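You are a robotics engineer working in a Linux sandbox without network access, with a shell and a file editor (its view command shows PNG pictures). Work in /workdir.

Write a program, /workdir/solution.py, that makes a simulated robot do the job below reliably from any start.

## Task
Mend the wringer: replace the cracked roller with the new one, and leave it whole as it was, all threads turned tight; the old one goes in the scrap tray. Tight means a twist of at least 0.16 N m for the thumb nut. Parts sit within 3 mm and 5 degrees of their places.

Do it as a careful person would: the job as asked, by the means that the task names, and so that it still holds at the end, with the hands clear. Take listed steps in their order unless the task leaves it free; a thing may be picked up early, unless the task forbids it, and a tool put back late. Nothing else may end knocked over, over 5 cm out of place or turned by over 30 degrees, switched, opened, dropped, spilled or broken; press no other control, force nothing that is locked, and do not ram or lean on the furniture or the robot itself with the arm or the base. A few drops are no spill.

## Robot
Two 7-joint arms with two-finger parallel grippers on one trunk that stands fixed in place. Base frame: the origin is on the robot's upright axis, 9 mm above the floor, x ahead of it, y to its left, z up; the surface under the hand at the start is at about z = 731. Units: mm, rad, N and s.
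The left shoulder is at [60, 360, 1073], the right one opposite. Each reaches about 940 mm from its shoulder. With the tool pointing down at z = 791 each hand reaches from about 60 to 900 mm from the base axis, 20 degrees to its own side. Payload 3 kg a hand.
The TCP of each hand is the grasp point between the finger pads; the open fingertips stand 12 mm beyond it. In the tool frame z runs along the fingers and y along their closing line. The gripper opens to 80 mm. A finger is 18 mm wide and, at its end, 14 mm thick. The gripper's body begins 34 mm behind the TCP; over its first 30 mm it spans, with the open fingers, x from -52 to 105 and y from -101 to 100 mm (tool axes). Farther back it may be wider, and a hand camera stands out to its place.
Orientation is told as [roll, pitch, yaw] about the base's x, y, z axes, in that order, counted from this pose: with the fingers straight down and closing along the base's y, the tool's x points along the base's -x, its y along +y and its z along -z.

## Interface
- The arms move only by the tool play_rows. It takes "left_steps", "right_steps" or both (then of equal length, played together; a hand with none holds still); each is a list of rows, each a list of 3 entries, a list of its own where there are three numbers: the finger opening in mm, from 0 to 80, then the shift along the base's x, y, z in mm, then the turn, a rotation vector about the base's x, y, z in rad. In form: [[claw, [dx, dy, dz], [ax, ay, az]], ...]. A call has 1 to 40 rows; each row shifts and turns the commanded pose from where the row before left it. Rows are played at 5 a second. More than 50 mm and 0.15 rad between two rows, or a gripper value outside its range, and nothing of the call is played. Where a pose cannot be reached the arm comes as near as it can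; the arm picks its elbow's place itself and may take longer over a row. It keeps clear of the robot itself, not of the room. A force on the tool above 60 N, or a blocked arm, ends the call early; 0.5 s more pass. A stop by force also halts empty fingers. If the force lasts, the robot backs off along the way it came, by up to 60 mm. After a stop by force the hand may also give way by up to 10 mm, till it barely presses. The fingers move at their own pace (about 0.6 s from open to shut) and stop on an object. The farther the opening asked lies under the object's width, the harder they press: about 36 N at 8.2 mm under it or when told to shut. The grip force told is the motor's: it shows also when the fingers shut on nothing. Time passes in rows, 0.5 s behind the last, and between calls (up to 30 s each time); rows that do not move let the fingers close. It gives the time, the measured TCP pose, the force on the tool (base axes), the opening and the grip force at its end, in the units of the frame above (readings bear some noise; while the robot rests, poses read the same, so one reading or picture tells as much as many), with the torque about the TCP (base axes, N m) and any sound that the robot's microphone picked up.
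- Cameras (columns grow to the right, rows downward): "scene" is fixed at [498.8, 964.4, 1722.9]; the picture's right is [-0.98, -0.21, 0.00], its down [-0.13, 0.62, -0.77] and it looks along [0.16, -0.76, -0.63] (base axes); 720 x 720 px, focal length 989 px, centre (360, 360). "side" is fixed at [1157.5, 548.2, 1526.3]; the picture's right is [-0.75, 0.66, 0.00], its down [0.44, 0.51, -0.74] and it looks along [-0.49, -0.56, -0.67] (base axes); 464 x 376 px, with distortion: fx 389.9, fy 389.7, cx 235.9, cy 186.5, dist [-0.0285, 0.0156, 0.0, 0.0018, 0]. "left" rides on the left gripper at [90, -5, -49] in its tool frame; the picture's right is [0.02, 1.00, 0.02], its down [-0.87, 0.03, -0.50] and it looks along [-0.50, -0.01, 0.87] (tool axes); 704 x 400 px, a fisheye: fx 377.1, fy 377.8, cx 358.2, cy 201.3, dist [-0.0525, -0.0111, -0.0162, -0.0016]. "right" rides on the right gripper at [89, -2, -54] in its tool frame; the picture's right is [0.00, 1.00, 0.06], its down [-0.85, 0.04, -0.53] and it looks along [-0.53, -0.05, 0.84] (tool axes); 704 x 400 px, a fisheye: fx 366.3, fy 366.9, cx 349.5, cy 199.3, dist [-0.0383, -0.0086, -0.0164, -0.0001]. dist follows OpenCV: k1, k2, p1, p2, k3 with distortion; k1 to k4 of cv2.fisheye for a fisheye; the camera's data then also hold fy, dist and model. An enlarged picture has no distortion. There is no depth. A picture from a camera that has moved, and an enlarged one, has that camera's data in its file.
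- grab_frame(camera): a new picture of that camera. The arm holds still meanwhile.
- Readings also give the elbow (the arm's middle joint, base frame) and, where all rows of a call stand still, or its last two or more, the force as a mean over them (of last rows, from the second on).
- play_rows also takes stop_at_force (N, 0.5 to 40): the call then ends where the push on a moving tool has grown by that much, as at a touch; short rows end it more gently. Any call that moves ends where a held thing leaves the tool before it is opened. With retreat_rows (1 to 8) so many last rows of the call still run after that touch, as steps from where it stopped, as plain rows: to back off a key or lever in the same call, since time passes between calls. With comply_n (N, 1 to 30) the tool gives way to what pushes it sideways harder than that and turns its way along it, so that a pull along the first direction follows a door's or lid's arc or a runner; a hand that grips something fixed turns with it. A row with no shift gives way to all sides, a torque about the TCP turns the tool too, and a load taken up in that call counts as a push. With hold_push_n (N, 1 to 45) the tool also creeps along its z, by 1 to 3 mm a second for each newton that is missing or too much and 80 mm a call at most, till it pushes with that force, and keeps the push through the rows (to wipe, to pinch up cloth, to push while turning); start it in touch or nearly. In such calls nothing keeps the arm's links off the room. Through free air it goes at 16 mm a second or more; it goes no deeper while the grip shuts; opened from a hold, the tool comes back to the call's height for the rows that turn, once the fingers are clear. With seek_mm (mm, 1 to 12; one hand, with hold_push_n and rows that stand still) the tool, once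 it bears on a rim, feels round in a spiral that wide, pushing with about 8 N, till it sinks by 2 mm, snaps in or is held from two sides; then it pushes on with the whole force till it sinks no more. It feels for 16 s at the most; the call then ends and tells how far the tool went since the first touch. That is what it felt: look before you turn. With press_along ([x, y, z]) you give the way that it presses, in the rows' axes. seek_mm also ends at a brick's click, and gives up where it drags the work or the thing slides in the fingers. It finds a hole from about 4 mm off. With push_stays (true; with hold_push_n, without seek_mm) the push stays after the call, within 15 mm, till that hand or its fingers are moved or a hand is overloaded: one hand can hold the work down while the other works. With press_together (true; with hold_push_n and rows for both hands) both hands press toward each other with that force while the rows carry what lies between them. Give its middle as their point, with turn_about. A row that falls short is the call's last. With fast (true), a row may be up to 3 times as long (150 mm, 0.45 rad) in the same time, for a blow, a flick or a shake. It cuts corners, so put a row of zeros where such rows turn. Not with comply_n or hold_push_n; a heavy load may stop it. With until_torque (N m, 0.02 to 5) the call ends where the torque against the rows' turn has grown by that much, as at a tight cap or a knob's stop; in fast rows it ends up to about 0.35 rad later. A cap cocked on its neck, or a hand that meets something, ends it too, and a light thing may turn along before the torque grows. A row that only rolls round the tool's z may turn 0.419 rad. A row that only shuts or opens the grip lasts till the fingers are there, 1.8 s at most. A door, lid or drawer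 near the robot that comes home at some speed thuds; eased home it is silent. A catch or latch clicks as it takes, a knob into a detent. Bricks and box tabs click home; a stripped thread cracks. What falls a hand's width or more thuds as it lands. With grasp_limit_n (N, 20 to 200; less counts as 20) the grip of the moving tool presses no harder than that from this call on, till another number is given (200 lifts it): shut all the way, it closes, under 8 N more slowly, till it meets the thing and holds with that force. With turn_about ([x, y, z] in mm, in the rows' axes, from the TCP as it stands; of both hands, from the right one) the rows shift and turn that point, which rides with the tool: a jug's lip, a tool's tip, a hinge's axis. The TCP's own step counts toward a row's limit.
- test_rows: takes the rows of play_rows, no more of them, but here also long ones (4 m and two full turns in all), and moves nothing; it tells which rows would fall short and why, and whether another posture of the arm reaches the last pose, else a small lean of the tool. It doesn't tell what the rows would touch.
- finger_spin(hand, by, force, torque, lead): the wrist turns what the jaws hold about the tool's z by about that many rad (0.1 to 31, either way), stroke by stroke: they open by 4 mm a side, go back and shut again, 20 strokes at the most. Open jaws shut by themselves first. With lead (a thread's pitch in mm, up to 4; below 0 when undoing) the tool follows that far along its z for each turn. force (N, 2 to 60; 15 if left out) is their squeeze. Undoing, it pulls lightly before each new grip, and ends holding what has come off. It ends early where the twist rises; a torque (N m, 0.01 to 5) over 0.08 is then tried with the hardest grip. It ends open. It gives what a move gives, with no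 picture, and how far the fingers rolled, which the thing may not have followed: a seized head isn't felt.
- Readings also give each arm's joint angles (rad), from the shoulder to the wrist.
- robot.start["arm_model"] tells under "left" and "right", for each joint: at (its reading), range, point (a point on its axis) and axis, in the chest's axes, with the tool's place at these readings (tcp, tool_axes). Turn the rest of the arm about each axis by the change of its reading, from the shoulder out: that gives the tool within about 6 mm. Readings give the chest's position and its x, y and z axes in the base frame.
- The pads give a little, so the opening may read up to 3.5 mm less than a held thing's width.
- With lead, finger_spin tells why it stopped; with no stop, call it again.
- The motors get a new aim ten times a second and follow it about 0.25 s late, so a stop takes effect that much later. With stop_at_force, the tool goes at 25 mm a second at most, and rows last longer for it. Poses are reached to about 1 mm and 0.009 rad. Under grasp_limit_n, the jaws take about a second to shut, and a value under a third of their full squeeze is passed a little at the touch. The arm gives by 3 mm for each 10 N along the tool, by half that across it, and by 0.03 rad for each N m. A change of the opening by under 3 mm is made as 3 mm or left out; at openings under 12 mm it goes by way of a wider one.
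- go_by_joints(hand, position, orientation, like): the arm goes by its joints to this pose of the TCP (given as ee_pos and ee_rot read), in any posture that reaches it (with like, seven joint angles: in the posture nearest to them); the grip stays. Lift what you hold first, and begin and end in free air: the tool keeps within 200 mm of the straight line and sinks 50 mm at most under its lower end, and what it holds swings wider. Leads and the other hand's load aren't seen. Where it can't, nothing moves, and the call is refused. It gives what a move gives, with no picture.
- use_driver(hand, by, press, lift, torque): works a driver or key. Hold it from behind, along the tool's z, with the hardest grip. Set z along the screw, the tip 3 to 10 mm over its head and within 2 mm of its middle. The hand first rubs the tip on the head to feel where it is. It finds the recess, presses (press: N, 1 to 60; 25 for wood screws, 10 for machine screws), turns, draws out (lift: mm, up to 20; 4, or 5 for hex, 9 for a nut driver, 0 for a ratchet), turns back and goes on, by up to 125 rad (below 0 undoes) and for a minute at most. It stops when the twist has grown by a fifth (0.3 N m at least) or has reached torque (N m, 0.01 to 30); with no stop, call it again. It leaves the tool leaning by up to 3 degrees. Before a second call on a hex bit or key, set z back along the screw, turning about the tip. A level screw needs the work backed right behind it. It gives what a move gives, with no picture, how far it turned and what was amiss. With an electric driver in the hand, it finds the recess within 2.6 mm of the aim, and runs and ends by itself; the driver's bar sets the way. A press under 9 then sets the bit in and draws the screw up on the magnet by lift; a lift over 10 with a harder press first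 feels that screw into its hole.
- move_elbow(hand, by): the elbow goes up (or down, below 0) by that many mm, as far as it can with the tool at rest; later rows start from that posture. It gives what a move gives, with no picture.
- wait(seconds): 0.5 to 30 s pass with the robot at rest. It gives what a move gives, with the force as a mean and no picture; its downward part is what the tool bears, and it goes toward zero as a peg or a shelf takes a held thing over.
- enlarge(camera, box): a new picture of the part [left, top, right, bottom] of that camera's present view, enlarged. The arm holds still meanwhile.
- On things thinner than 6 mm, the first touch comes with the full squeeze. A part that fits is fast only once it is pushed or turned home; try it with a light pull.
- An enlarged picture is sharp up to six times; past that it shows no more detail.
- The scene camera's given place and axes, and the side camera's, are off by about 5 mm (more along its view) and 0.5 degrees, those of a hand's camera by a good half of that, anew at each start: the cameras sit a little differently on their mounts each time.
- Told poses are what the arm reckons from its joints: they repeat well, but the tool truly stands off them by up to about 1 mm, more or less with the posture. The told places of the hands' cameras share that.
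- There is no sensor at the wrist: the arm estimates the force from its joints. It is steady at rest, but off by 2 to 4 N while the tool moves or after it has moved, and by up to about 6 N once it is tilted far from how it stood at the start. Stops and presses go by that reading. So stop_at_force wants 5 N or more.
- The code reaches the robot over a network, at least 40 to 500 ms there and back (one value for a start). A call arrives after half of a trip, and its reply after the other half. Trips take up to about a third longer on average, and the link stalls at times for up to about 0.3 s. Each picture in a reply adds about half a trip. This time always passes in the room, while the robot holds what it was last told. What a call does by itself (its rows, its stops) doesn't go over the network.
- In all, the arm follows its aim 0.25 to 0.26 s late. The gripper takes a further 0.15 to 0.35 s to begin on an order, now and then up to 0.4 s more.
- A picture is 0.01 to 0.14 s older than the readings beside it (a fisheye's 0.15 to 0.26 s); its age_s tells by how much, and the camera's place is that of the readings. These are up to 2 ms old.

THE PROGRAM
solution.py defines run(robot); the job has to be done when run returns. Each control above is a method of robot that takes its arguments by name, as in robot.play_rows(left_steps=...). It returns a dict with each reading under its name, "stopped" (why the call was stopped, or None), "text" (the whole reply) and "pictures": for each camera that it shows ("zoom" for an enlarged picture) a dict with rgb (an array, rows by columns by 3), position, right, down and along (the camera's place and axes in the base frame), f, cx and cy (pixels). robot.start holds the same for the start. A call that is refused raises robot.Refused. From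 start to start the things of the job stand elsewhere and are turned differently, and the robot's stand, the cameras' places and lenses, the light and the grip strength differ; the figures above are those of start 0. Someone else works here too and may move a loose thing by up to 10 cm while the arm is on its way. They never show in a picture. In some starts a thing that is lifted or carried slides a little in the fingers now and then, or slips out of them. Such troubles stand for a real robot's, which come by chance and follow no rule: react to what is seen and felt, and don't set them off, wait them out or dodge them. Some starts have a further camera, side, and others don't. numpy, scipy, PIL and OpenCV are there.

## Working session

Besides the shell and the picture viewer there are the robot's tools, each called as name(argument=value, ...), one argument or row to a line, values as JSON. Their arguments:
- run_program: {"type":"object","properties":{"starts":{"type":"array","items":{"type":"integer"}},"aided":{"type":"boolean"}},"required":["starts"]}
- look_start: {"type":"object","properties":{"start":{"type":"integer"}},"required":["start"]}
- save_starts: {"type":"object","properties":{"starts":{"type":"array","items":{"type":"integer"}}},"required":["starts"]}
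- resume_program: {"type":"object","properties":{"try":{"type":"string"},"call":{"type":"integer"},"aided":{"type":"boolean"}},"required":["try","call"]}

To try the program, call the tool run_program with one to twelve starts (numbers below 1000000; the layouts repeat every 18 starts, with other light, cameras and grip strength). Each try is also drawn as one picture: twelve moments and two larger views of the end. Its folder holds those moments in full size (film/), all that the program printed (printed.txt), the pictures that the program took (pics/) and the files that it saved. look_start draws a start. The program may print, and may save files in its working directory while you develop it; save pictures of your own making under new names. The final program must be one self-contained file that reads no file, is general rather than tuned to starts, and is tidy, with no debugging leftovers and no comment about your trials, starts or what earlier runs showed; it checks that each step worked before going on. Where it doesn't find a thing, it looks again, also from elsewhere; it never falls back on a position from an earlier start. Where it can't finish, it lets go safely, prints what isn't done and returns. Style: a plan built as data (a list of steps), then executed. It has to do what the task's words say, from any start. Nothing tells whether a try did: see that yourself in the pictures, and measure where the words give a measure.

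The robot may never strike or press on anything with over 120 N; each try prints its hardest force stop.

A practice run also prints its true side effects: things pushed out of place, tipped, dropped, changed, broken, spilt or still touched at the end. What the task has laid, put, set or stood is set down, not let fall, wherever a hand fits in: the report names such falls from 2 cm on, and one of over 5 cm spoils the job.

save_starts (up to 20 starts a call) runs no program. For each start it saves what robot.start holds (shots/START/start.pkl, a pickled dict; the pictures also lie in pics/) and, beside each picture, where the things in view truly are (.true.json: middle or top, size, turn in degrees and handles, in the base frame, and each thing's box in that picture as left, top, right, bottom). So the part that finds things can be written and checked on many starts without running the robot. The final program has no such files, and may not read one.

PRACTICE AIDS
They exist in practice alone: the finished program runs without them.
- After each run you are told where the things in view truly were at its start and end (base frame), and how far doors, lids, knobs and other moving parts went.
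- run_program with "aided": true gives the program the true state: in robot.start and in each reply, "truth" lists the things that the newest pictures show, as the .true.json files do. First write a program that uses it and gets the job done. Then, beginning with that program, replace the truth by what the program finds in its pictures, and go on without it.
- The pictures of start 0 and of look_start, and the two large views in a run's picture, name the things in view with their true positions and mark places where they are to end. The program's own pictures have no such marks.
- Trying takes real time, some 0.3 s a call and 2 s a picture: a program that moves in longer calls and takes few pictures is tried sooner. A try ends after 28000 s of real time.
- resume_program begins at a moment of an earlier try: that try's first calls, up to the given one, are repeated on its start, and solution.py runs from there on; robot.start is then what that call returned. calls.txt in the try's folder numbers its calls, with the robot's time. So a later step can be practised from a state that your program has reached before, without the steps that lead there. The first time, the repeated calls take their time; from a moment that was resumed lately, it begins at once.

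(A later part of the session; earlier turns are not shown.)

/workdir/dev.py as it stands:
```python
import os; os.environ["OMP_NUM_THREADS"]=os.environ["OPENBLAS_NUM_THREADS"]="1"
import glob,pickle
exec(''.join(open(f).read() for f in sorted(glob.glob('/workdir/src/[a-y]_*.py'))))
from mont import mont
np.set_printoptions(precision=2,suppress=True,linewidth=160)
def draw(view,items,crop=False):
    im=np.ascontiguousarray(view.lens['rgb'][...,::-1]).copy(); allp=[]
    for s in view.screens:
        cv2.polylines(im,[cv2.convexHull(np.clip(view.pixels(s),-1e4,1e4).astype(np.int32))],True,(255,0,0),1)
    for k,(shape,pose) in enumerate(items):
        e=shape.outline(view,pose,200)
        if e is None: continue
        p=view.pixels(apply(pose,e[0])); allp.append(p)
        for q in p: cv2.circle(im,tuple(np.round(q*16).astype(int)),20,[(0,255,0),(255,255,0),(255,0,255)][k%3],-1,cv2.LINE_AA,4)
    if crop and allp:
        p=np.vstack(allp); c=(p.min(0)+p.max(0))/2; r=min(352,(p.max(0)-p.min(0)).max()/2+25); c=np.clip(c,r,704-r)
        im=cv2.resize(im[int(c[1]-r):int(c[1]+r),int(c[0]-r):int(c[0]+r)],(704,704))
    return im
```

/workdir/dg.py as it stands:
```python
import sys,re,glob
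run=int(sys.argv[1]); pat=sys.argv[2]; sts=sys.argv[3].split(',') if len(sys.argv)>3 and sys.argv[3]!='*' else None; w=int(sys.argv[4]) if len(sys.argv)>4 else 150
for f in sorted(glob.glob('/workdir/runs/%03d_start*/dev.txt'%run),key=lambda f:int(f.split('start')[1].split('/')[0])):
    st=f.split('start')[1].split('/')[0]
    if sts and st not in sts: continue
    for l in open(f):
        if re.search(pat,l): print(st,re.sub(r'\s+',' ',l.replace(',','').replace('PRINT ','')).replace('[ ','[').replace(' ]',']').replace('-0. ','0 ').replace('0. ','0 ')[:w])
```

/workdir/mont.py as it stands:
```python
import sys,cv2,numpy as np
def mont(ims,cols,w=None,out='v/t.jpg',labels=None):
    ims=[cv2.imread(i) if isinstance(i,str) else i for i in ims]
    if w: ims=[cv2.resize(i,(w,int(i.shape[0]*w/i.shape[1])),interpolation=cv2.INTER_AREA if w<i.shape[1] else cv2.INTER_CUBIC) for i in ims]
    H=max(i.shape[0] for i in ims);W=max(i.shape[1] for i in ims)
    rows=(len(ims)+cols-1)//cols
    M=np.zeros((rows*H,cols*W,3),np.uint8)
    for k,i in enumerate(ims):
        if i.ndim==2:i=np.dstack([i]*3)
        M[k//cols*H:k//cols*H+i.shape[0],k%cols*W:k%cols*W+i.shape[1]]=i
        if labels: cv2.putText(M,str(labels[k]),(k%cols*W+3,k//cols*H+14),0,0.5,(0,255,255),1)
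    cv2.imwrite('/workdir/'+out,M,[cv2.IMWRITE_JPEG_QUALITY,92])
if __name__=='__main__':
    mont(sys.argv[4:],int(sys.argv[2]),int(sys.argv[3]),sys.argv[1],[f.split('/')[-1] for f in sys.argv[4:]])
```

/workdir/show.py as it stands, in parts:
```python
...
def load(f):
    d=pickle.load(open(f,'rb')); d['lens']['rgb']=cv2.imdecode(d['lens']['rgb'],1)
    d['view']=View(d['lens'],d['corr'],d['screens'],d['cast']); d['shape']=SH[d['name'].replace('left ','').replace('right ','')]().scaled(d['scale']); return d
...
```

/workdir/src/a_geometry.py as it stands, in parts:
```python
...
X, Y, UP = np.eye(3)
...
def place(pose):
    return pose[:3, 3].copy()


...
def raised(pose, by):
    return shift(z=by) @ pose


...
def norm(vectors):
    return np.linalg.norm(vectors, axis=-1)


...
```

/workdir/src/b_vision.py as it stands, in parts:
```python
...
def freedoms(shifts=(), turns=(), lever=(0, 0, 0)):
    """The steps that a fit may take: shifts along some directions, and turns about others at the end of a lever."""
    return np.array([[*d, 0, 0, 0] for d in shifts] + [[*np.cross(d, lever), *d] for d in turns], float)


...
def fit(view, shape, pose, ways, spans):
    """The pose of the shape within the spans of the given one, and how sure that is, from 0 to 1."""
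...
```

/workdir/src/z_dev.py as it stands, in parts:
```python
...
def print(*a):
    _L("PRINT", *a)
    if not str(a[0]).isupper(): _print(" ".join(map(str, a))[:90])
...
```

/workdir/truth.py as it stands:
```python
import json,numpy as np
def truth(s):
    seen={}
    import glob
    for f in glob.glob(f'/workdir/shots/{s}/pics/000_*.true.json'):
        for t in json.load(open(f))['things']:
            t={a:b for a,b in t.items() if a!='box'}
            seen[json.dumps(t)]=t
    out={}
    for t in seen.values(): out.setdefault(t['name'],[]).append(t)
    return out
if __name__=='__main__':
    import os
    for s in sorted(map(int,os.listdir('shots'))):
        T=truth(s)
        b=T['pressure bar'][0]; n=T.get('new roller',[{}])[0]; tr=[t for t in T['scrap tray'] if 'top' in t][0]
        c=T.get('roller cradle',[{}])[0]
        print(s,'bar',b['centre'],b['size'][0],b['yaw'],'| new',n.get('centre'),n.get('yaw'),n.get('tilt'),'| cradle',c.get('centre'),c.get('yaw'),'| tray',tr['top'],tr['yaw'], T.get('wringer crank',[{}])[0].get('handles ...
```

```bash
cd /workdir
cat t7.py; python - <<'E'
import json,glob,numpy as np
for s in range(18):
    T={}
    for f in glob.glob(f'/workdir/shots/{s}/pics/*.true.json')+glob.glob(f'/workdir/shots/{s}/*.true.json'):
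        d=json.load(open(f)); d=d if isinstance(d,list) else d.get('things',d)
        for t in d: T[t['name']]=t
    if s==0: print({k:(v.get('centre'),v.get('size')) for k,v in T.items()})
E
```

```text
from dev import *
from truth import truth
import time
class R: Refused=ValueError
for s in range(18):
    R.start=pickle.load(open(f'shots/{s}/start.pkl','rb')); T=truth(s)
    b=T['pressure bar'][0]; k=b['size'][0]/340; W=shift(*b['centre'])@shift(z=-177*k)@turn(z=np.radians(b['yaw']+180))
    t=time.time(); j=Job(R); j.arms[0].gauged=j.arms[1].gauged=True; j.adopt(Wringer(W,k)); P=j.parts
    n=T['new roller'][0]; P['new roller'].pose=shift(*n['centre'])@turn(z=np.radians(n['yaw']))
    n=T['scrap tray'][0]; P['tray'].pose=at_height(shift(*n.get('centre',n.get('top',n.get('top_centre'))))@turn(z=np.radians(n['yaw'])),W[2,3])
    fl=P['tray'].pose@shift(z=23); j.assign(P['old roller'],fl)
    out=[]
    for p in P.values():
        if p.name=='new roller':
            p.arm,p.grasp,direct=j.choose_grasp(p,p.seat); out.append('%d pick%.1f'%(direct,j.easiest(p.arm,p,p.pose,p.grasp,j.obstacles(p))[0]))
        if p.name=='old roller': out.append('tray%.1f'%j.easiest(p.arm,p,fl,p.grasp,j.wringer.bulk)[0])
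        if p.arm:
            c,pose=j.easiest(p.arm,p,p.seat,p.grasp,j.wringer.bulk); a=p.arm.angles(pose@p.grasp)
            out.append('%s %s%s %.1f|'%(p.name[:1]+p.name.split()[-1][:1],p.arm.name[0].upper(),' %+.0f'%p.grasp[0,3]*bool(p.end)+' %.2f'%(a[3] if 'roller' in p.name else a[4]),c))
    print(s,*out,'%.0fs'%(time.time()-t))
{'new roller': ([792.0, 205.0, 749.0], [249.0, 37.0, 37.0]), 'bearing block': ([769.0, -252.0, 867.0], [26.0, 26.0, 45.0]), 'pressure bar': ([780.0, -141.0, 897.0], [318.0, 30.0, 14.0]), 'thumb nut': ([765.0, -282.0, 910.0], [28.0, 28.0, 12.0]), 'cracked roller': ([780.0, -141.0, 839.0], [249.0, 37.0, 37.0]), 'scrap tray': ([601.0, -423.0, 745.0], [290.0, 94.0, 28.0]), 'wringer crank': ([779.0, -158.0, 805.0], None)}
```

```bash
cd /workdir && python dg.py 15 'new roller|PRINT|^W' 15 150 | head -40; python dg.py 15 'PRINT|^W|tray' 8 150 | head -40; python mont.py v/a.jpg 3 500 $(for s in 0 3 8 10 13 15; do ls shots/$s/pics/*scene.png shots/$s/*scene.png 2>/dev/null | head -1; done)
```

```text
15 W [769.81 -129.81 749.32] 85.68143222052045 k 0.9503 [-2.42 -0.13 -4.19 0.01 -0.03 0.02] [1.85 -1.83 -2.56 0.07 0.05 0.] 
15  new roller right [769.81 -129.81 862.08 0 0.08 1.5] 664 
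15 FIT 12 fit_lying new roller q=0.30 d=[1.71 -0.76 0.] [0 0 -0.82] at [680.75 91.71 768.23] err [0.75 -6.29 -5.77] tilt 0 yaw -90.0/90 0.5s 
15 FIT 13 fit_lying new roller q=0.24 d=[2.04 2.76 6.63] [0.02 -2.92 1.23] at [678. 93.78 774.86] err [-2. -4.22 0.86] tilt 0 yaw -90.0/91 1.3s 
15 FIT 14 fit_lying new roller q=0.17 d=[-8.52 -8.19 0.] [0 0 -5.05] at [803.25 -213.46 768.23] err [123.25 -311.46 -5.77] tilt 0 yaw -90.0/85 0.5s 
15 FIT 15 fit_lying new roller q=0.16 d=[-1.12 -2.86 -3.47] [-0.01 -1.22 1.12] at [806.01 -214.8 764.77] err [126.01 -312.8 -9.23] tilt 0 yaw -90.0/87 1.
15 FIT 16 fit_lying new roller q=0.02 d=[10.93 -0.47 0.] [0 0 -0.82] at [680.39 30.93 768.23] err [0.39 -67.07 -5.77] tilt 0 yaw -90.0/90 0.5s 
15 FIT 17 fit_lying new roller q=0.03 d=[2.2 2.99 7.12] [0 -2.44 1.03] at [677.41 33.15 775.35] err [-2.59 -64.85 1.35] tilt 0 yaw -90.0/91 1.4s 
15 FIT 18 fit_lying new roller q=0.20 d=[17.58 -3.97 0.] [0 0 1.19] at [830.67 -117.89 768.23] err [150.67 -215.89 -5.77] tilt 0 yaw -90.0/86 0.5s 
15 FIT 19 fit_lying new roller q=0.19 d=[0.11 2.16 1.81] [0 1.18 -1.43] at [828.52 -117.62 770.04] err [148.52 -215.62 -3.96] tilt 0 yaw -90.0/84 1.5s 
15 FIT 20 fit_lying new roller q=0.04 d=[2.41 27.41 0.] [0 0 0.26] at [655.15 467.92 768.23] err [-24.85 369.92 -5.77] tilt 0 yaw -90.0/175 0.5s 
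15 FIT 21 fit_lying new roller q=0.02 d=[-7.41 -2.69 -1.02] [0 1.41 -3.7] at [662.76 469.97 767.21] err [-17.24 371.97 -6.79] tilt 0 yaw -90.0/171 1.6s 
15 FIT 22 fit_lying new roller q=0.19 d=[-2.56 5.25 0.] [0 0 5.09] at [684.52 102.96 768.23] err [4.52 4.96 -5.77] tilt 0 yaw -90.0/90 0.5s 
15 FIT 23 fit_lying new roller q=0.20 d=[-9.46 5.97 7.59] [0 0.96 -0.63] at [678.47 93.55 775.82] err [-1.53 -4.45 1.82] tilt 0 yaw -90.0/89 1.4s 
15 FIT 24 fit_lying new roller q=0.17 d=[-4.36 10.18 0.] [0 0 1.15] at [809.44 -73.35 768.23] err [129.44 -171.35 -5.77] tilt 0 yaw -90.0/86 0.5s 
15 FIT 25 fit_lying new roller q=0.14 d=[-6.03 10.14 9.1] [-0.01 -2.03 2.25] at [798.87 -78.58 777.33] err [118.87 -176.58 3.33] tilt 0 yaw -90.0/88 1.5s
15 FIT 26 fit_lying new roller q=0.20 d=[4.75 6.44 0.] [0 0 3.86] at [984.65 170.95 768.23] err [304.65 72.95 -5.77] tilt 0 yaw -90.0/82 0.5s 
15 FIT 27 fit_lying new roller q=0.01 d=[-19.69 23.36 13.24] [0 2.5 -0.2] at [958.84 154.59 781.47] err [278.84 56.59 7.47] tilt 0 yaw -90.0/82 1.5s 
15 FIT 28 fit_lying new roller q=0.07 d=[-15.2 -14.29 0.] [0 0 0.32] at [837.74 -16.52 768.23] err [157.74 -114.52 -5.77] tilt 0 yaw -90.0/85 0.5s 
15 FIT 29 fit_lying new roller q=0.01 d=[-17.2 11.52 11.5] [0 1.23 -1.19] at [824.69 -32.6 779.73] err [144.69 -130.6 5.73] tilt 0 yaw -90.0/84 1.6s 
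15 FIT 30 fit_lying new roller q=0.17 d=[25.63 0.28 0.] [0 0 -0.52] at [997.02 -221.89 768.23] err [317.02 -319.89 -5.77] tilt 0 yaw -90.0/30 0.5s 
15 FIT 31 fit_lying new roller q=0.10 d=[9.04 1.18 -5.95] [0.01 1.03 0.28] at [1004.29 -216.39 762.28] err [324.29 -314.39 -11.72] tilt 0 yaw -90.0/30 1.
15 FIT 32 fit_lying new roller q=0.13 d=[-11.25 -1.56 0.] [0 0 -6.41] at [1056.84 -187.9 768.23] err [376.84 -285.9 -5.77] tilt 0 yaw -90.0/30 0.5s 
15 FIT 33 fit_lying new roller q=0.06 d=[9.82 1.8 -9.17] [0 2.54 0.35] at [1064.48 -181.46 759.06] err [384.48 -279.46 -14.94] tilt 0 yaw -90.0/30 2.0s 
15 FIT 34 fit_lying new roller q=0.02 d=[2.5 -3.7 0.] [0 0 0.66] at [914.45 -269.67 768.23] err [234.45 -367.67 -5.77] tilt 0 yaw -90.0/61 0.5s 
15 FIT 35 fit_lying new roller q=0.01 d=[2.59 -2.6 -3.44] [0 -1.58 1.52] at [917.98 -268.66 764.8] err [237.98 -366.66 -9.2] tilt 0 yaw -90.0/62 1.5s 
15 FIT 36 fit_lying new roller q=0.11 d=[5.07 -16.38 0.] [0 0 -6.53] at [967.04 148.07 768.23] err [287.04 50.07 -5.77] tilt 0 yaw -90.0/60 0.6s 
15 FIT 37 fit_lying new roller q=0.14 d=[-10.02 -0.57 3.84] [0 0.61 0.14] at [962.48 139.12 772.07] err [282.48 41.12 -1.93] tilt 0 yaw -90.0/60 1.9s 
15 FIT 38 fit_lying new roller q=0.21 d=[6.35 1.7 0.] [0 0 3.88] at [917.6 -183.88 768.23] err [237.6 -281.88 -5.77] tilt 0 yaw -90.0/100 0.5s 
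15 FIT 39 fit_lying new roller q=0.15 d=[0.38 -1.49 -1.26] [0.03 3.38 -2.17] at [919. -183.24 766.97] err [239. -281.24 -7.03] tilt 0 yaw -90.0/98 1.5s 
15 FIT 40 fit_lying new roller q=0.10 d=[13.91 -10.51 0.] [0 0 4.66] at [1028.88 -140 768.23] err [348.88 -238. -5.77] tilt 0 yaw -90.0/101 0.5s 
15 FIT 41 fit_lying new roller q=0.10 d=[3.64 -5.89 -4.69] [0 -0.49 0.67] at [1033.95 -135.29 763.55] err [353.95 -233.29 -10.45] tilt 0 yaw -90.0/102 1.
15 FIT 42 fit_lying new roller q=0.37 d=[-2.42 -0.75 0.] [0 0 -1.02] at [680.77 102.58 768.23] err [0.77 4.58 -5.77] tilt 0 yaw -90.0/89 0.5s 
15 FIT 43 fit_lying new roller q=0.25 d=[-1.09 -0.02 5.85] [0 3.28 -0.02] at [680.78 101.49 774.08] err [0.78 3.49 0.08] tilt 0 yaw -90.0/89 1.4s 
15 FIT 44 fit_lying new roller q=0.46 d=[-7.88 -1.33 0.] [0 0 -3.2] at [1022.77 -311.89 768.23] err [342.77 -409.89 -5.77] tilt 0 yaw -90.0/154 0.5s 
15 FIT 45 fit_lying new roller q=0.26 d=[14.05 -4.37 12.93] [0 1.32 0.1] at [1012.13 -301.72 781.16] err [332.13 -399.72 7.16] tilt 0 yaw -90.0/154 1.8s 
15 FIT 46 fit_lying new roller q=0.02 d=[-24.46 -1.03 0.] [0 0 -0.99] at [681.21 150.54 768.23] err [1.21 52.54 -5.77] tilt 0 yaw -90.0/89 0.5s 
15 FIT 47 fit_lying new roller q=0.04 d=[-4.52 0.08 6.35] [0 1.87 -0.01] at [681.09 146.02 774.58] err [1.09 48.02 0.58] tilt 0 yaw -90.0/89 1.4s 
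15 FIT 48 fit_lying new roller q=0.34 d=[1.64 -0.43 0.] [0 0 -0.86] at [680.42 91.64 768.23] err [0.42 -6.36 -5.77] tilt 0 yaw -90.0/90 0.5s 
15 FIT 49 fit_lying new roller q=0.26 d=[1.45 1.96 5.94] [0 -3.08 1.03] at [678.47 93.1 774.18] err [-1.53 -4.9 0.18] tilt 0 yaw -90.0/91 1.4s 
8 find wringer: the right nut is not to be felt 
8 find wringer: the right nut is not to be felt 
8 find wringer: the right nut is not to be felt 
8 W [780.58 -146.47 734.18] 83.67748958244094 k 0.9831 [-0.25 1.67 -3.31 -0.01 0 0.] [4.46 -3.54 9.26 0.09 0.09 -0.01] 
8 FIT 41 fit_lying tray q=0.91 d=[-0.89 0.71 0.] [0 0 0.79] at [619.14 -420.74 734.18] 0.3s 
8 remove right nut: it slipped out of the fingers 
8 FIT 59 fit_lying tray q=0.40 d=[-13.16 8.66 0.] [0 0 0.46] at [618.98 -416.26 734.18] 0.3s 
8 FIT 60 fit_lying tray q=0.01 d=[-0.76 -7.6 0.] [0 0 2.17] at [617.31 -502.2 734.18] 0.3s 
8 FIT 61 fit_lying tray q=0.08 d=[-1.25 -1.25 0.] [0 0 0.11] at [650.99 -311.46 734.18] 0.3s 
8 FIT 62 fit_lying tray q=0.02 d=[15.15 17.61 0.] [0 0 4.17] at [535.91 -298.24 734.18] 0.3s 
8 FIT 63 fit_lying tray q=0.03 d=[-14.61 8.17 0.] [0 0 4.96] at [662.09 -321.58 734.18] 0.3s 
8 FIT 64 fit_lying tray q=0.09 d=[-10.21 -0.21 0.] [0 0 4.8] at [754.94 -337.36 734.18] 0.3s 
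8 FIT 65 fit_lying tray q=0.06 d=[-2.24 10.4 0.] [0 0 1.28] at [684.4 -560.91 734.18] 0.3s 
8 FIT 66 fit_lying tray q=0.02 d=[9.44 0.94 0.] [0 0 -0.54] at [1027.32 -698.96 734.18] 0.3s 
8 FIT 67 fit_lying tray q=0.07 d=[2.64 5.87 0.] [0 0 -9.04] at [704.12 -612.39 734.18] 0.3s 
8 FIT 68 fit_lying tray q=0.29 d=[-2.43 15.61 0.] [0 0 -5.83] at [569.4 -412.5 734.18] 0.4s 
8 FIT 69 fit_lying tray q=0.02 d=[31.31 17.27 0.] [0 0 -5.77] at [562.6 -478.76 734.18] 0.3s 
8 FIT 70 fit_lying tray q=0.03 d=[-4.77 -1.64 0.] [0 0 1.84] at [606.66 -319.77 734.18] 0.4s 
8 scrap old roller: there is no room on the bench for the old roller 
8 FIT 71 fit_lying tray q=0.38 d=[-12.98 9.19 0.] [0 0 0.17] at [618.49 -415.98 734.18] 0.3s 
8 FIT 72 fit_lying tray q=0.02 d=[-4.4 -7.48 0.] [0 0 2.17] at [616.5 -505.75 734.18] 0.3s 
8 FIT 73 fit_lying tray q=0.05 d=[-10.61 2.6 0.] [0 0 2.33] at [645.42 -319.92 734.18] 0.3s 
8 FIT 74 fit_lying tray q=0.01 d=[15.03 16.14 0.] [0 0 3.38] at [536.4 -296.85 734.18] 0.3s 
8 FIT 75 fit_lying tray q=0.03 d=[-15.62 8.08 0.] [0 0 4.85] at [663.09 -321.74 734.18] 0.3s 
8 FIT 76 fit_lying tray q=0.09 d=[-11.85 -0.81 0.] [0 0 4.91] at [756.68 -337.2 734.18] 0.3s 
8 FIT 77 fit_lying tray q=0.07 d=[-2.01 9.76 0.] [0 0 -2.49] at [685.14 -556.4 734.18] 0.3s 
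8 FIT 78 fit_lying tray q=0.08 d=[19.44 -9.34 0.] [0 0 -1.71] at [716.73 -436.9 734.18] 0.3s 
8 FIT 79 fit_lying tray q=0.02 d=[-14.75 4.73 0.] [0 0 -5.19] at [1000.11 -719.29 734.18] 0.3s 
8 FIT 80 fit_lying tray q=0.09 d=[3.17 11.28 0.] [0 0 -9.15] at [698.7 -611.88 734.18] 0.3s 
8 FIT 81 fit_lying tray q=0.29 d=[-2.61 15.94 0.] [0 0 -5.98] at [569.07 -412.68 734.18] 0.3s 
8 FIT 82 fit_lying tray q=0.06 d=[28.13 17.93 0.] [0 0 -5.84] at [561.94 -481.95 734.18] 0.3s 
8 FIT 83 fit_lying tray q=0.02 d=[-20.15 -28.39 0.] [0 0 -10.78] at [633.48 -335.02 734.18] 0.3s 
8 scrap old roller: there is no room on the bench for the old roller 
8 FIT 84 fit_lying tray q=0.40 d=[-13.05 9.09 0.] [0 0 0.07] at [618.58 -416.07 734.18] 0.3s 
8 FIT 85 fit_lying tray q=0.02 d=[-5.22 -3.97 0.] [0 0 1.99] at [612.89 -505.88 734.18] 0.4s 
8 FIT 86 fit_lying tray q=0.10 d=[-10.58 10.15 0.] [0 0 -0.18] at [638.01 -318.45 734.18] 0.3s 
8 FIT 87 fit_lying tray q=0.02 d=[4.45 -3.76 0.] [0 0 0.73] at [559.45 -313.76 734.18] 0.3s 
8 FIT 88 fit_lying tray q=0.02 d=[1.92 -1.6 0.] [0 0 1.86] at [656.92 -311.6 734.18] 0.4s 
8 FIT 89 fit_lying tray q=0.09 d=[-3.7 2.68 0.] [0 0 2.89] at [753.13 -333.32 734.18] 0.3s 
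8 FIT 90 fit_lying tray q=0.03 d=[0.04 -5.11 0.] [0 0 -1.93] at [700.08 -550.6 734.18] 0.4s 
```

View /workdir/v/a.jpg

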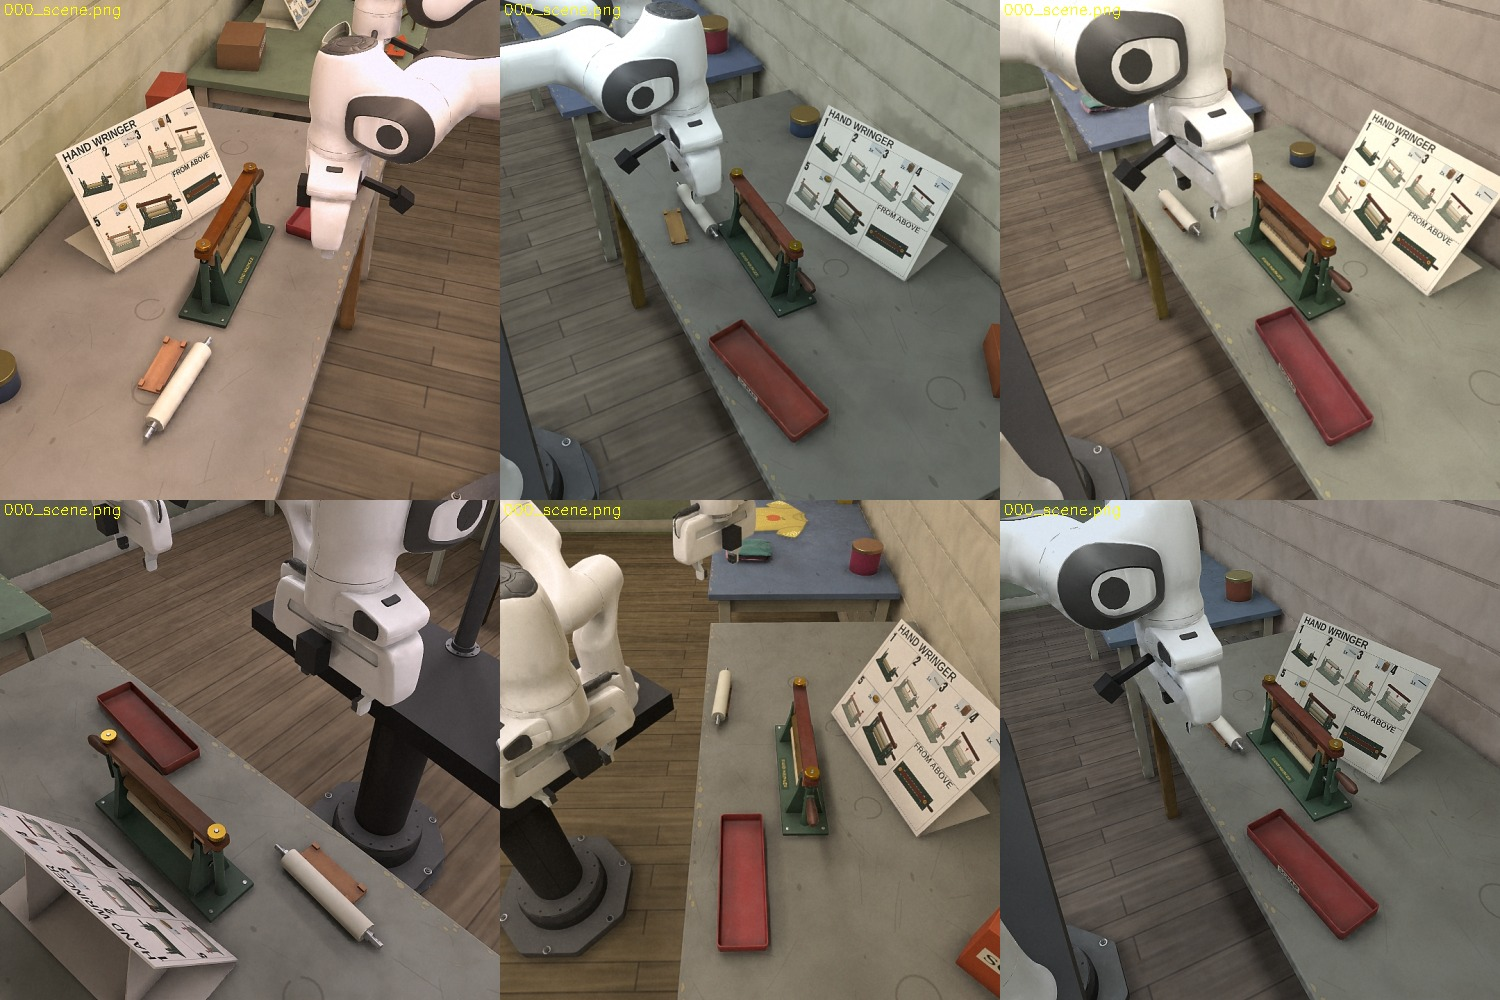

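```bash
cd /workdir && cat show.py refit.py dev.py; CROP=1 python show.py 3 500 15:15:13,23,43,45 15:8:59,68
```

```text
from dev import *
import sys,os
SH={'nut':nut_shape,'block':block_shape,'bar':bar_shape,'tray':tray_shape,'old roller':lambda:roller_shape(is_light_wood),'new roller':lambda:roller_shape(is_white)}
def load(f):
    d=pickle.load(open(f,'rb')); d['lens']['rgb']=cv2.imdecode(d['lens']['rgb'],1)
    d['view']=View(d['lens'],d['corr'],d['screens'],d['cast']); d['shape']=SH[d['name'].replace('left ','').replace('right ','')]().scaled(d['scale']); return d
def path(a):
    r,st,n=a.split(':'); return ['/workdir/runs/%03d_start%s/fit%03d.pkl'%(int(r),st,int(k)) for k in n.split(',')]
if __name__=='__main__':
    fs=[f for a in sys.argv[3:] for f in path(a)]; D=[load(f) for f in fs]
    if os.environ.get('RE'):
        for d in D: d['p'],d['q']=fit(d['view'],d['shape'],d['pose'],d['ways'],d['spans'])
    mont([draw(d['view'],[(d['shape'],d['p'])],crop=bool(os.environ.get('CROP'))) for d in D],int(sys.argv[1]),int(sys.argv[2]),'v/a.jpg',['%s:%s %s %.2f'%(f.split('/')[3][9:],f[-7:-4],d['who'],d['q']) for f,d in zip(fs,D)])
from show import *
import time
pat=sys.argv[1]; who=sys.argv[2] if len(sys.argv)>2 else ''; Q=[]
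for f in sorted(glob.glob(f'runs/{pat}/fit*.pkl')):
    d=load(f)
    if who not in d['who']+' '+d['name']: continue
    t=time.time(); p,q=fit(d['view'],d['shape'],d['pose'],d['ways'],d['spans']); g=gap(np.eye(4),inv(d['p'])@p); Q.append((q,time.time()-t))
    if norm(g[:3])>0.7 or norm(g[3:])>.015 or abs(q-d['q'])>.15 or q<.45: print(f[5:-4],d['who'],d['name'],'%.2f->%.2f'%(d['q'],q),g[:3],np.degrees(g[3:]))
print(len(Q),np.percentile(Q,[0,10,50,100],axis=0).T)
import os; os.environ["OMP_NUM_THREADS"]=os.environ["OPENBLAS_NUM_THREADS"]="1"
import glob,pickle
exec(''.join(open(f).read() for f in sorted(glob.glob('/workdir/src/[a-y]_*.py'))))
from mont import mont
np.set_printoptions(precision=2,suppress=True,linewidth=160)
def draw(view,items,crop=False):
    im=np.ascontiguousarray(view.lens['rgb'][...,::-1]).copy(); allp=[]
    for s in view.screens:
        cv2.polylines(im,[cv2.convexHull(np.clip(view.pixels(s),-1e4,1e4).astype(np.int32))],True,(255,0,0),1)
    for k,(shape,pose) in enumerate(items):
        e=shape.outline(view,pose,200)
        if e is None: continue
        p=view.pixels(apply(pose,e[0])); allp.append(p)
        for q in p: cv2.circle(im,tuple(np.round(q*16).astype(int)),20,[(0,255,0),(255,255,0),(255,0,255)][k%3],-1,cv2.LINE_AA,4)
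    if crop and allp:
        p=np.vstack(allp); c=(p.min(0)+p.max(0))/2; r=min(352,(p.max(0)-p.min(0)).max()/2+25); c=np.clip(c,r,704-r)
        im=cv2.resize(im[int(c[1]-r):int(c[1]+r),int(c[0]-r):int(c[0]+r)],(704,704))
    return im
```

View /workdir/v/a.jpg

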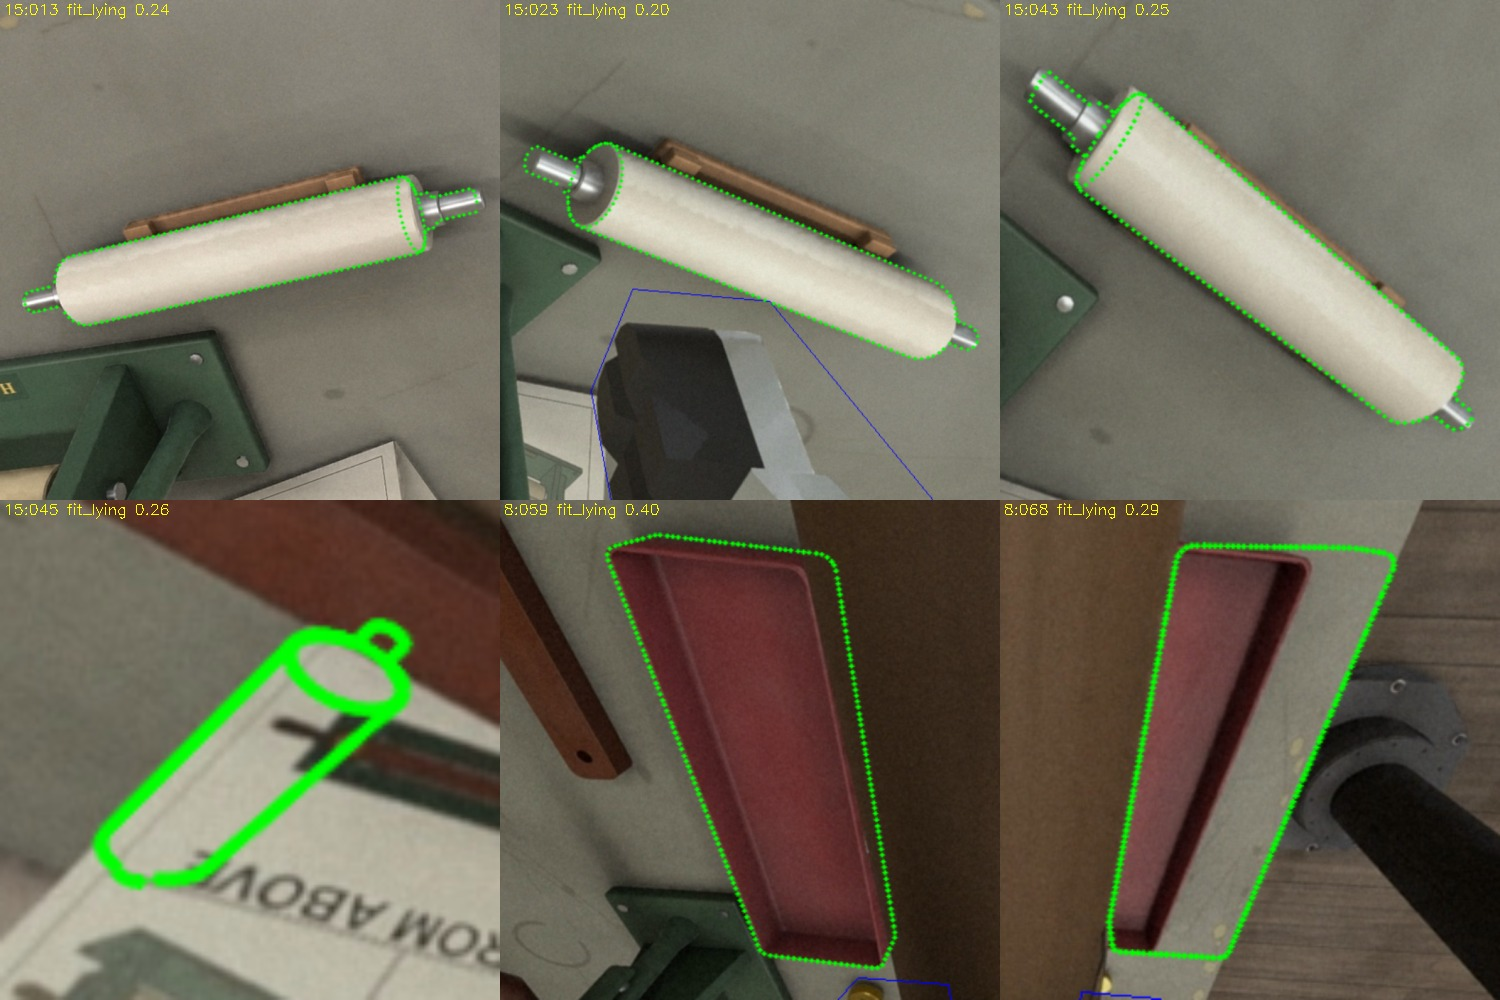

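```bash
cd /workdir && cat > t13.py <<'E'
from show import *
import time
def two(view,shape,pose,span):
    a=fit(view,shape,raised(pose,3),freedoms([pose[:3,0],np.cross(UP,pose[:3,0]),UP],[UP]),[span,span,6,span/shape.high[0]])
    b=fit(view,shape,a[0],freedoms([X,Y,UP],[UP,np.cross(UP,a[0][:3,0])]),[8,8,10,0.03,0.08])
    return a,b
for f in sorted(glob.glob('runs/01[245]_start*/fit*.pkl')):
    d=pickle.load(open(f,'rb'))
    if d['name']!='new roller' or d['who']!='fit_lying' or len(d['ways'])!=3 or not d['truth']: continue
    c=np.array(d['truth'][0]['centre'])
    if norm(place(d['pose'])-c)>35: continue
    d=load(f); t=time.time(); a,b=two(d['view'],d['shape'],d['pose'],d['spans'][0])
    n=pickle.load(open(f[:-7]+'%03d.pkl'%(int(f[-7:-4])+1),'rb'))
    print(f[5:-4],'%3.0f'%norm(place(d['view'].pose)-c),'old %.2f %.2f'%(d['q'],n['q']),(place(n['p'])-c).round(0),'| %.2f'%a[1],(place(a[0])-c).round(0),'%.2f'%b[1],(place(b[0])-c).round(0),'%.1fs'%(time.time()-t))
E
python t13.py
```

```text
012_start0/fit012 427 old 0.44 0.26 [-1.  0. -1.] | 0.43 [-1.  0. -1.] 0.44 [-2.  1. -0.] 1.8s
012_start0/fit027 182 old 0.49 0.44 [-1. -1. -1.] | 0.44 [-1. -1.  1.] 0.45 [-1. -1.  0.] 1.7s
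012_start1/fit012 399 old 0.53 0.56 [ 3.  0. -2.] | 0.51 [ 3.  0. -2.] 0.54 [ 2.  1. -1.] 1.9s
012_start1/fit027 178 old 0.37 0.47 [ 0.  1. -3.] | 0.33 [ 0.  1. -2.] 0.46 [ 0.  1. -3.] 1.7s
012_start1/fit029 139 old 0.54 0.52 [-1. -2. -3.] | 0.66 [-0. -0. -2.] 0.54 [-1. -2. -2.] 1.7s
012_start11/fit012 388 old 0.42 0.34 [ 1. -1. -0.] | 0.50 [0. 0. 1.] 0.48 [ 1. -0.  0.] 1.8s
012_start11/fit029 166 old 0.51 0.56 [ 0. -2. -1.] | 0.48 [ 0. -1. -0.] 0.53 [ 0. -1. -1.] 1.7s
012_start11/fit043 166 old 0.47 0.46 [-1. -2. -2.] | 0.43 [-1. -1. -1.] 0.45 [-1. -1. -2.] 1.6s
012_start11/fit050 163 old 0.49 0.43 [-0. -2. -2.] | 0.48 [-0. -1. -1.] 0.47 [-0. -1. -1.] 1.7s
012_start11/fit064 163 old 0.47 0.42 [-0. -1. -2.] | 0.41 [-0. -1. -2.] 0.43 [-0. -1. -2.] 1.7s
012_start13/fit012 335 old 0.43 0.52 [ 0.  1. -1.] | 0.52 [ 0.  1. -1.] 0.50 [ 0.  0. -1.] 1.7s
012_start13/fit027 160 old 0.50 0.51 [ 1. -0. -2.] | 0.55 [ 1. -0. -1.] 0.52 [ 1. -0. -2.] 1.6s
012_start14/fit012 379 old 0.30 0.45 [ 1. -0. -2.] | 0.45 [ 1. -0. -1.] 0.45 [ 0. -0. -1.] 1.8s
012_start14/fit027 163 old 0.42 0.37 [ 0. -0. -2.] | 0.41 [ 0. -0. -1.] 0.39 [ 0. -0. -1.] 1.9s
012_start16/fit012 419 old 0.35 0.46 [ 2.  0. -3.] | 0.41 [ 2. -0. -3.] 0.47 [ 1.  0. -1.] 2.0s
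012_start16/fit027 154 old 0.08 0.34 [-1. -1. -2.] | 0.44 [-1. -1. -1.] 0.41 [-1. -1. -1.] 1.9s
012_start3/fit012 418 old 0.42 0.44 [-0. -2. -1.] | 0.44 [-1. -2. -0.] 0.44 [-1. -1.  1.] 2.0s
012_start3/fit027 192 old 0.40 0.49 [ 0. -1. -1.] | 0.34 [ 0. -1. -1.] 0.51 [ 0. -1. -0.] 1.9s
012_start3/fit029 192 old 0.50 0.50 [ 0. -1. -0.] | 0.53 [ 0. -1.  0.] 0.53 [ 0. -1.  0.] 1.8s
012_start3/fit031 192 old 0.48 0.47 [ 0. -2. -1.] | 0.49 [ 0. -1. -0.] 0.50 [ 0. -1. -0.] 1.9s
012_start3/fit038 172 old 0.10 0.32 [-1. -1. -1.] | 0.06 [ 4. -4. 21.] 0.10 [-1. -1. -1.] 1.9s
012_start4/fit012 419 old 0.19 0.33 [ 0. -1. -3.] | 0.34 [-0. -0. -2.] 0.39 [-0. -0. -3.] 2.1s
012_start4/fit043 196 old 0.26 0.31 [ 0. -2. -1.] | 0.37 [ 0. -2. -0.] 0.34 [ 0. -2.  0.] 2.0s
012_start7/fit012 393 old 0.44 0.53 [ 1. -0. -3.] | 0.55 [ 1. -0. -2.] 0.54 [ 0. -0. -2.] 2.1s
012_start7/fit027 173 old 0.45 0.34 [-1. -1. -2.] | 0.44 [-1. -1. -2.] 0.39 [-1. -1. -2.] 1.9s
012_start8/fit012 360 old 0.34 0.54 [ 1.  2. -2.] | 0.51 [ 1.  2. -2.] 0.51 [ 1.  2. -2.] 2.0s
012_start8/fit027 173 old 0.41 0.35 [ 1. -0. -1.] | 0.39 [ 1. -0. -1.] 0.33 [ 1. -0. -1.] 1.9s
014_start4/fit012 418 old 0.35 0.40 [-0. -0. -2.] | 0.12 [ 0. -8. -2.] 0.18 [ 1. -6. -3.] 2.2s
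014_start4/fit018 351 old 0.44 0.49 [0. 0. 1.] | 0.50 [ 1.  0. -0.] 0.49 [0. 0. 1.] 2.0s
014_start9/fit012 396 old 0.29 0.48 [-1.  3. -6.] | 0.26 [-1.  3. -6.] 0.49 [-1.  3. -6.] 2.0s
014_start9/fit028 171 old 0.37 0.46 [ 3.  2. -5.] | 0.36 [ 3.  2. -6.] 0.46 [ 3.  2. -5.] 1.8s
014_start9/fit038 350 old 0.29 0.48 [-2.  4. -6.] | 0.28 [-1.  4. -7.] 0.48 [-2.  4. -6.] 1.9s
014_start9/fit040 171 old 0.37 0.44 [ 3.  3. -5.] | 0.35 [ 3.  2. -6.] 0.46 [ 3.  2. -5.] 1.8s
014_start9/fit050 355 old 0.28 0.46 [-2.  3. -5.] | 0.31 [-2.  4. -6.] 0.47 [-2.  3. -5.] 2.0s
014_start9/fit052 171 old 0.34 0.44 [ 3.  2. -5.] | 0.33 [ 3.  2. -6.] 0.45 [ 3.  2. -5.] 1.8s
014_start9/fit062 354 old 0.29 0.48 [-2.  4. -5.] | 0.27 [-1.  4. -6.] 0.48 [-2.  4. -5.] 2.0s
014_start9/fit064 170 old 0.37 0.43 [ 3.  3. -5.] | 0.39 [ 3.  3. -6.] 0.45 [ 3.  3. -5.] 1.8s
014_start9/fit074 353 old 0.28 0.50 [-1.  3. -5.] | 0.26 [-1.  3. -6.] 0.48 [-1.  3. -5.] 2.0s
014_start9/fit076 170 old 0.35 0.47 [ 4.  2. -5.] | 0.32 [ 4.  2. -6.] 0.46 [ 4.  2. -5.] 1.9s
014_start9/fit086 353 old 0.28 0.45 [-1.  3. -5.] | 0.26 [-1.  4. -6.] 0.46 [-1.  3. -5.] 2.0s
014_start9/fit088 170 old 0.36 0.47 [ 3.  2. -5.] | 0.12 [ 4. -4. -6.] 0.46 [ 3.  2. -5.] 1.8s
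015_start10/fit012 375 old 0.52 0.54 [-0.  1. -1.] | 0.48 [-0.  1. -1.] 0.53 [-0.  1. -0.] 1.9s
015_start10/fit028 164 old 0.36 0.49 [-0. -0. -0.] | 0.34 [-0. -0. -0.] 0.49 [-0. -0. -0.] 1.8s
015_start15/fit012 413 old 0.30 0.24 [-2. -4.  1.] | 0.19 [-3. -5.  2.] 0.23 [-2. -5.  1.] 2.0s
015_start15/fit022 468 old 0.19 0.20 [-2. -4.  2.] | 0.09 [ 6.  5. -4.] 0.11 [-1. -0.  1.] 1.9s
015_start15/fit042 313 old 0.37 0.25 [1. 3. 0.] | 0.19 [ 1.  4. -0.] 0.23 [ 1.  4. -0.] 1.9s
015_start15/fit048 358 old 0.34 0.26 [-2. -5.  0.] | 0.19 [-2. -5.  1.] 0.32 [-2. -5.  0.] 1.8s
015_start15/fit054 460 old 0.36 0.24 [-2. -3.  2.] | 0.38 [-2.  1.  1.] 0.65 [-2.  0.  1.] 1.9s
015_start15/fit085 467 old 0.18 0.32 [-1. -3.  1.] | 0.03 [ 13.  19. -14.] 0.08 [ 15.  30. -16.] 1.9s
015_start15/fit107 312 old 0.40 0.23 [ 1.  4. -0.] | 0.22 [ 1.  4. -3.] 0.22 [ 1.  5. -1.] 1.8s
015_start15/fit113 357 old 0.45 0.51 [-1.  0.  0.] | 0.21 [-2. -5.  1.] 0.53 [-1.  0.  0.] 1.8s
015_start15/fit115 179 old 0.50 0.43 [ 0.  0. -0.] | 0.46 [ 0.  0. -0.] 0.42 [ 0.  0. -1.] 1.7s
015_start4/fit012 418 old 0.35 0.42 [-0. -0. -2.] | 0.14 [ 0. -7. -1.] 0.16 [ 1. -6. -4.] 1.9s
015_start4/fit028 181 old 0.36 0.37 [ 2. -0. -2.] | 0.35 [ 2. -0. -2.] 0.36 [ 2. -0. -2.] 1.9s
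015_start4/fit031 356 old 0.40 0.41 [-0. -0. -1.] | 0.41 [ 0. -0. -1.] 0.41 [-0. -0. -1.] 1.8s
015_start4/fit033 186 old 0.36 0.39 [ 2. -1. -2.] | 0.32 [ 2. -1. -2.] 0.33 [ 2. -1. -2.] 1.7s
015_start8/fit042 361 old 0.37 0.55 [ 1.  1. -1.] | 0.50 [ 1.  2. -1.] 0.52 [ 1.  1. -1.] 1.7s
015_start9/fit017 400 old 0.47 0.48 [-1. -1.  0.] | 0.48 [-1. -1. -0.] 0.48 [-1. -1.  0.] 1.9s
015_start9/fit033 174 old 0.35 0.47 [-0. -0.  1.] | 0.35 [-0. -0.  0.] 0.45 [-0. -0.  1.] 1.7s
```

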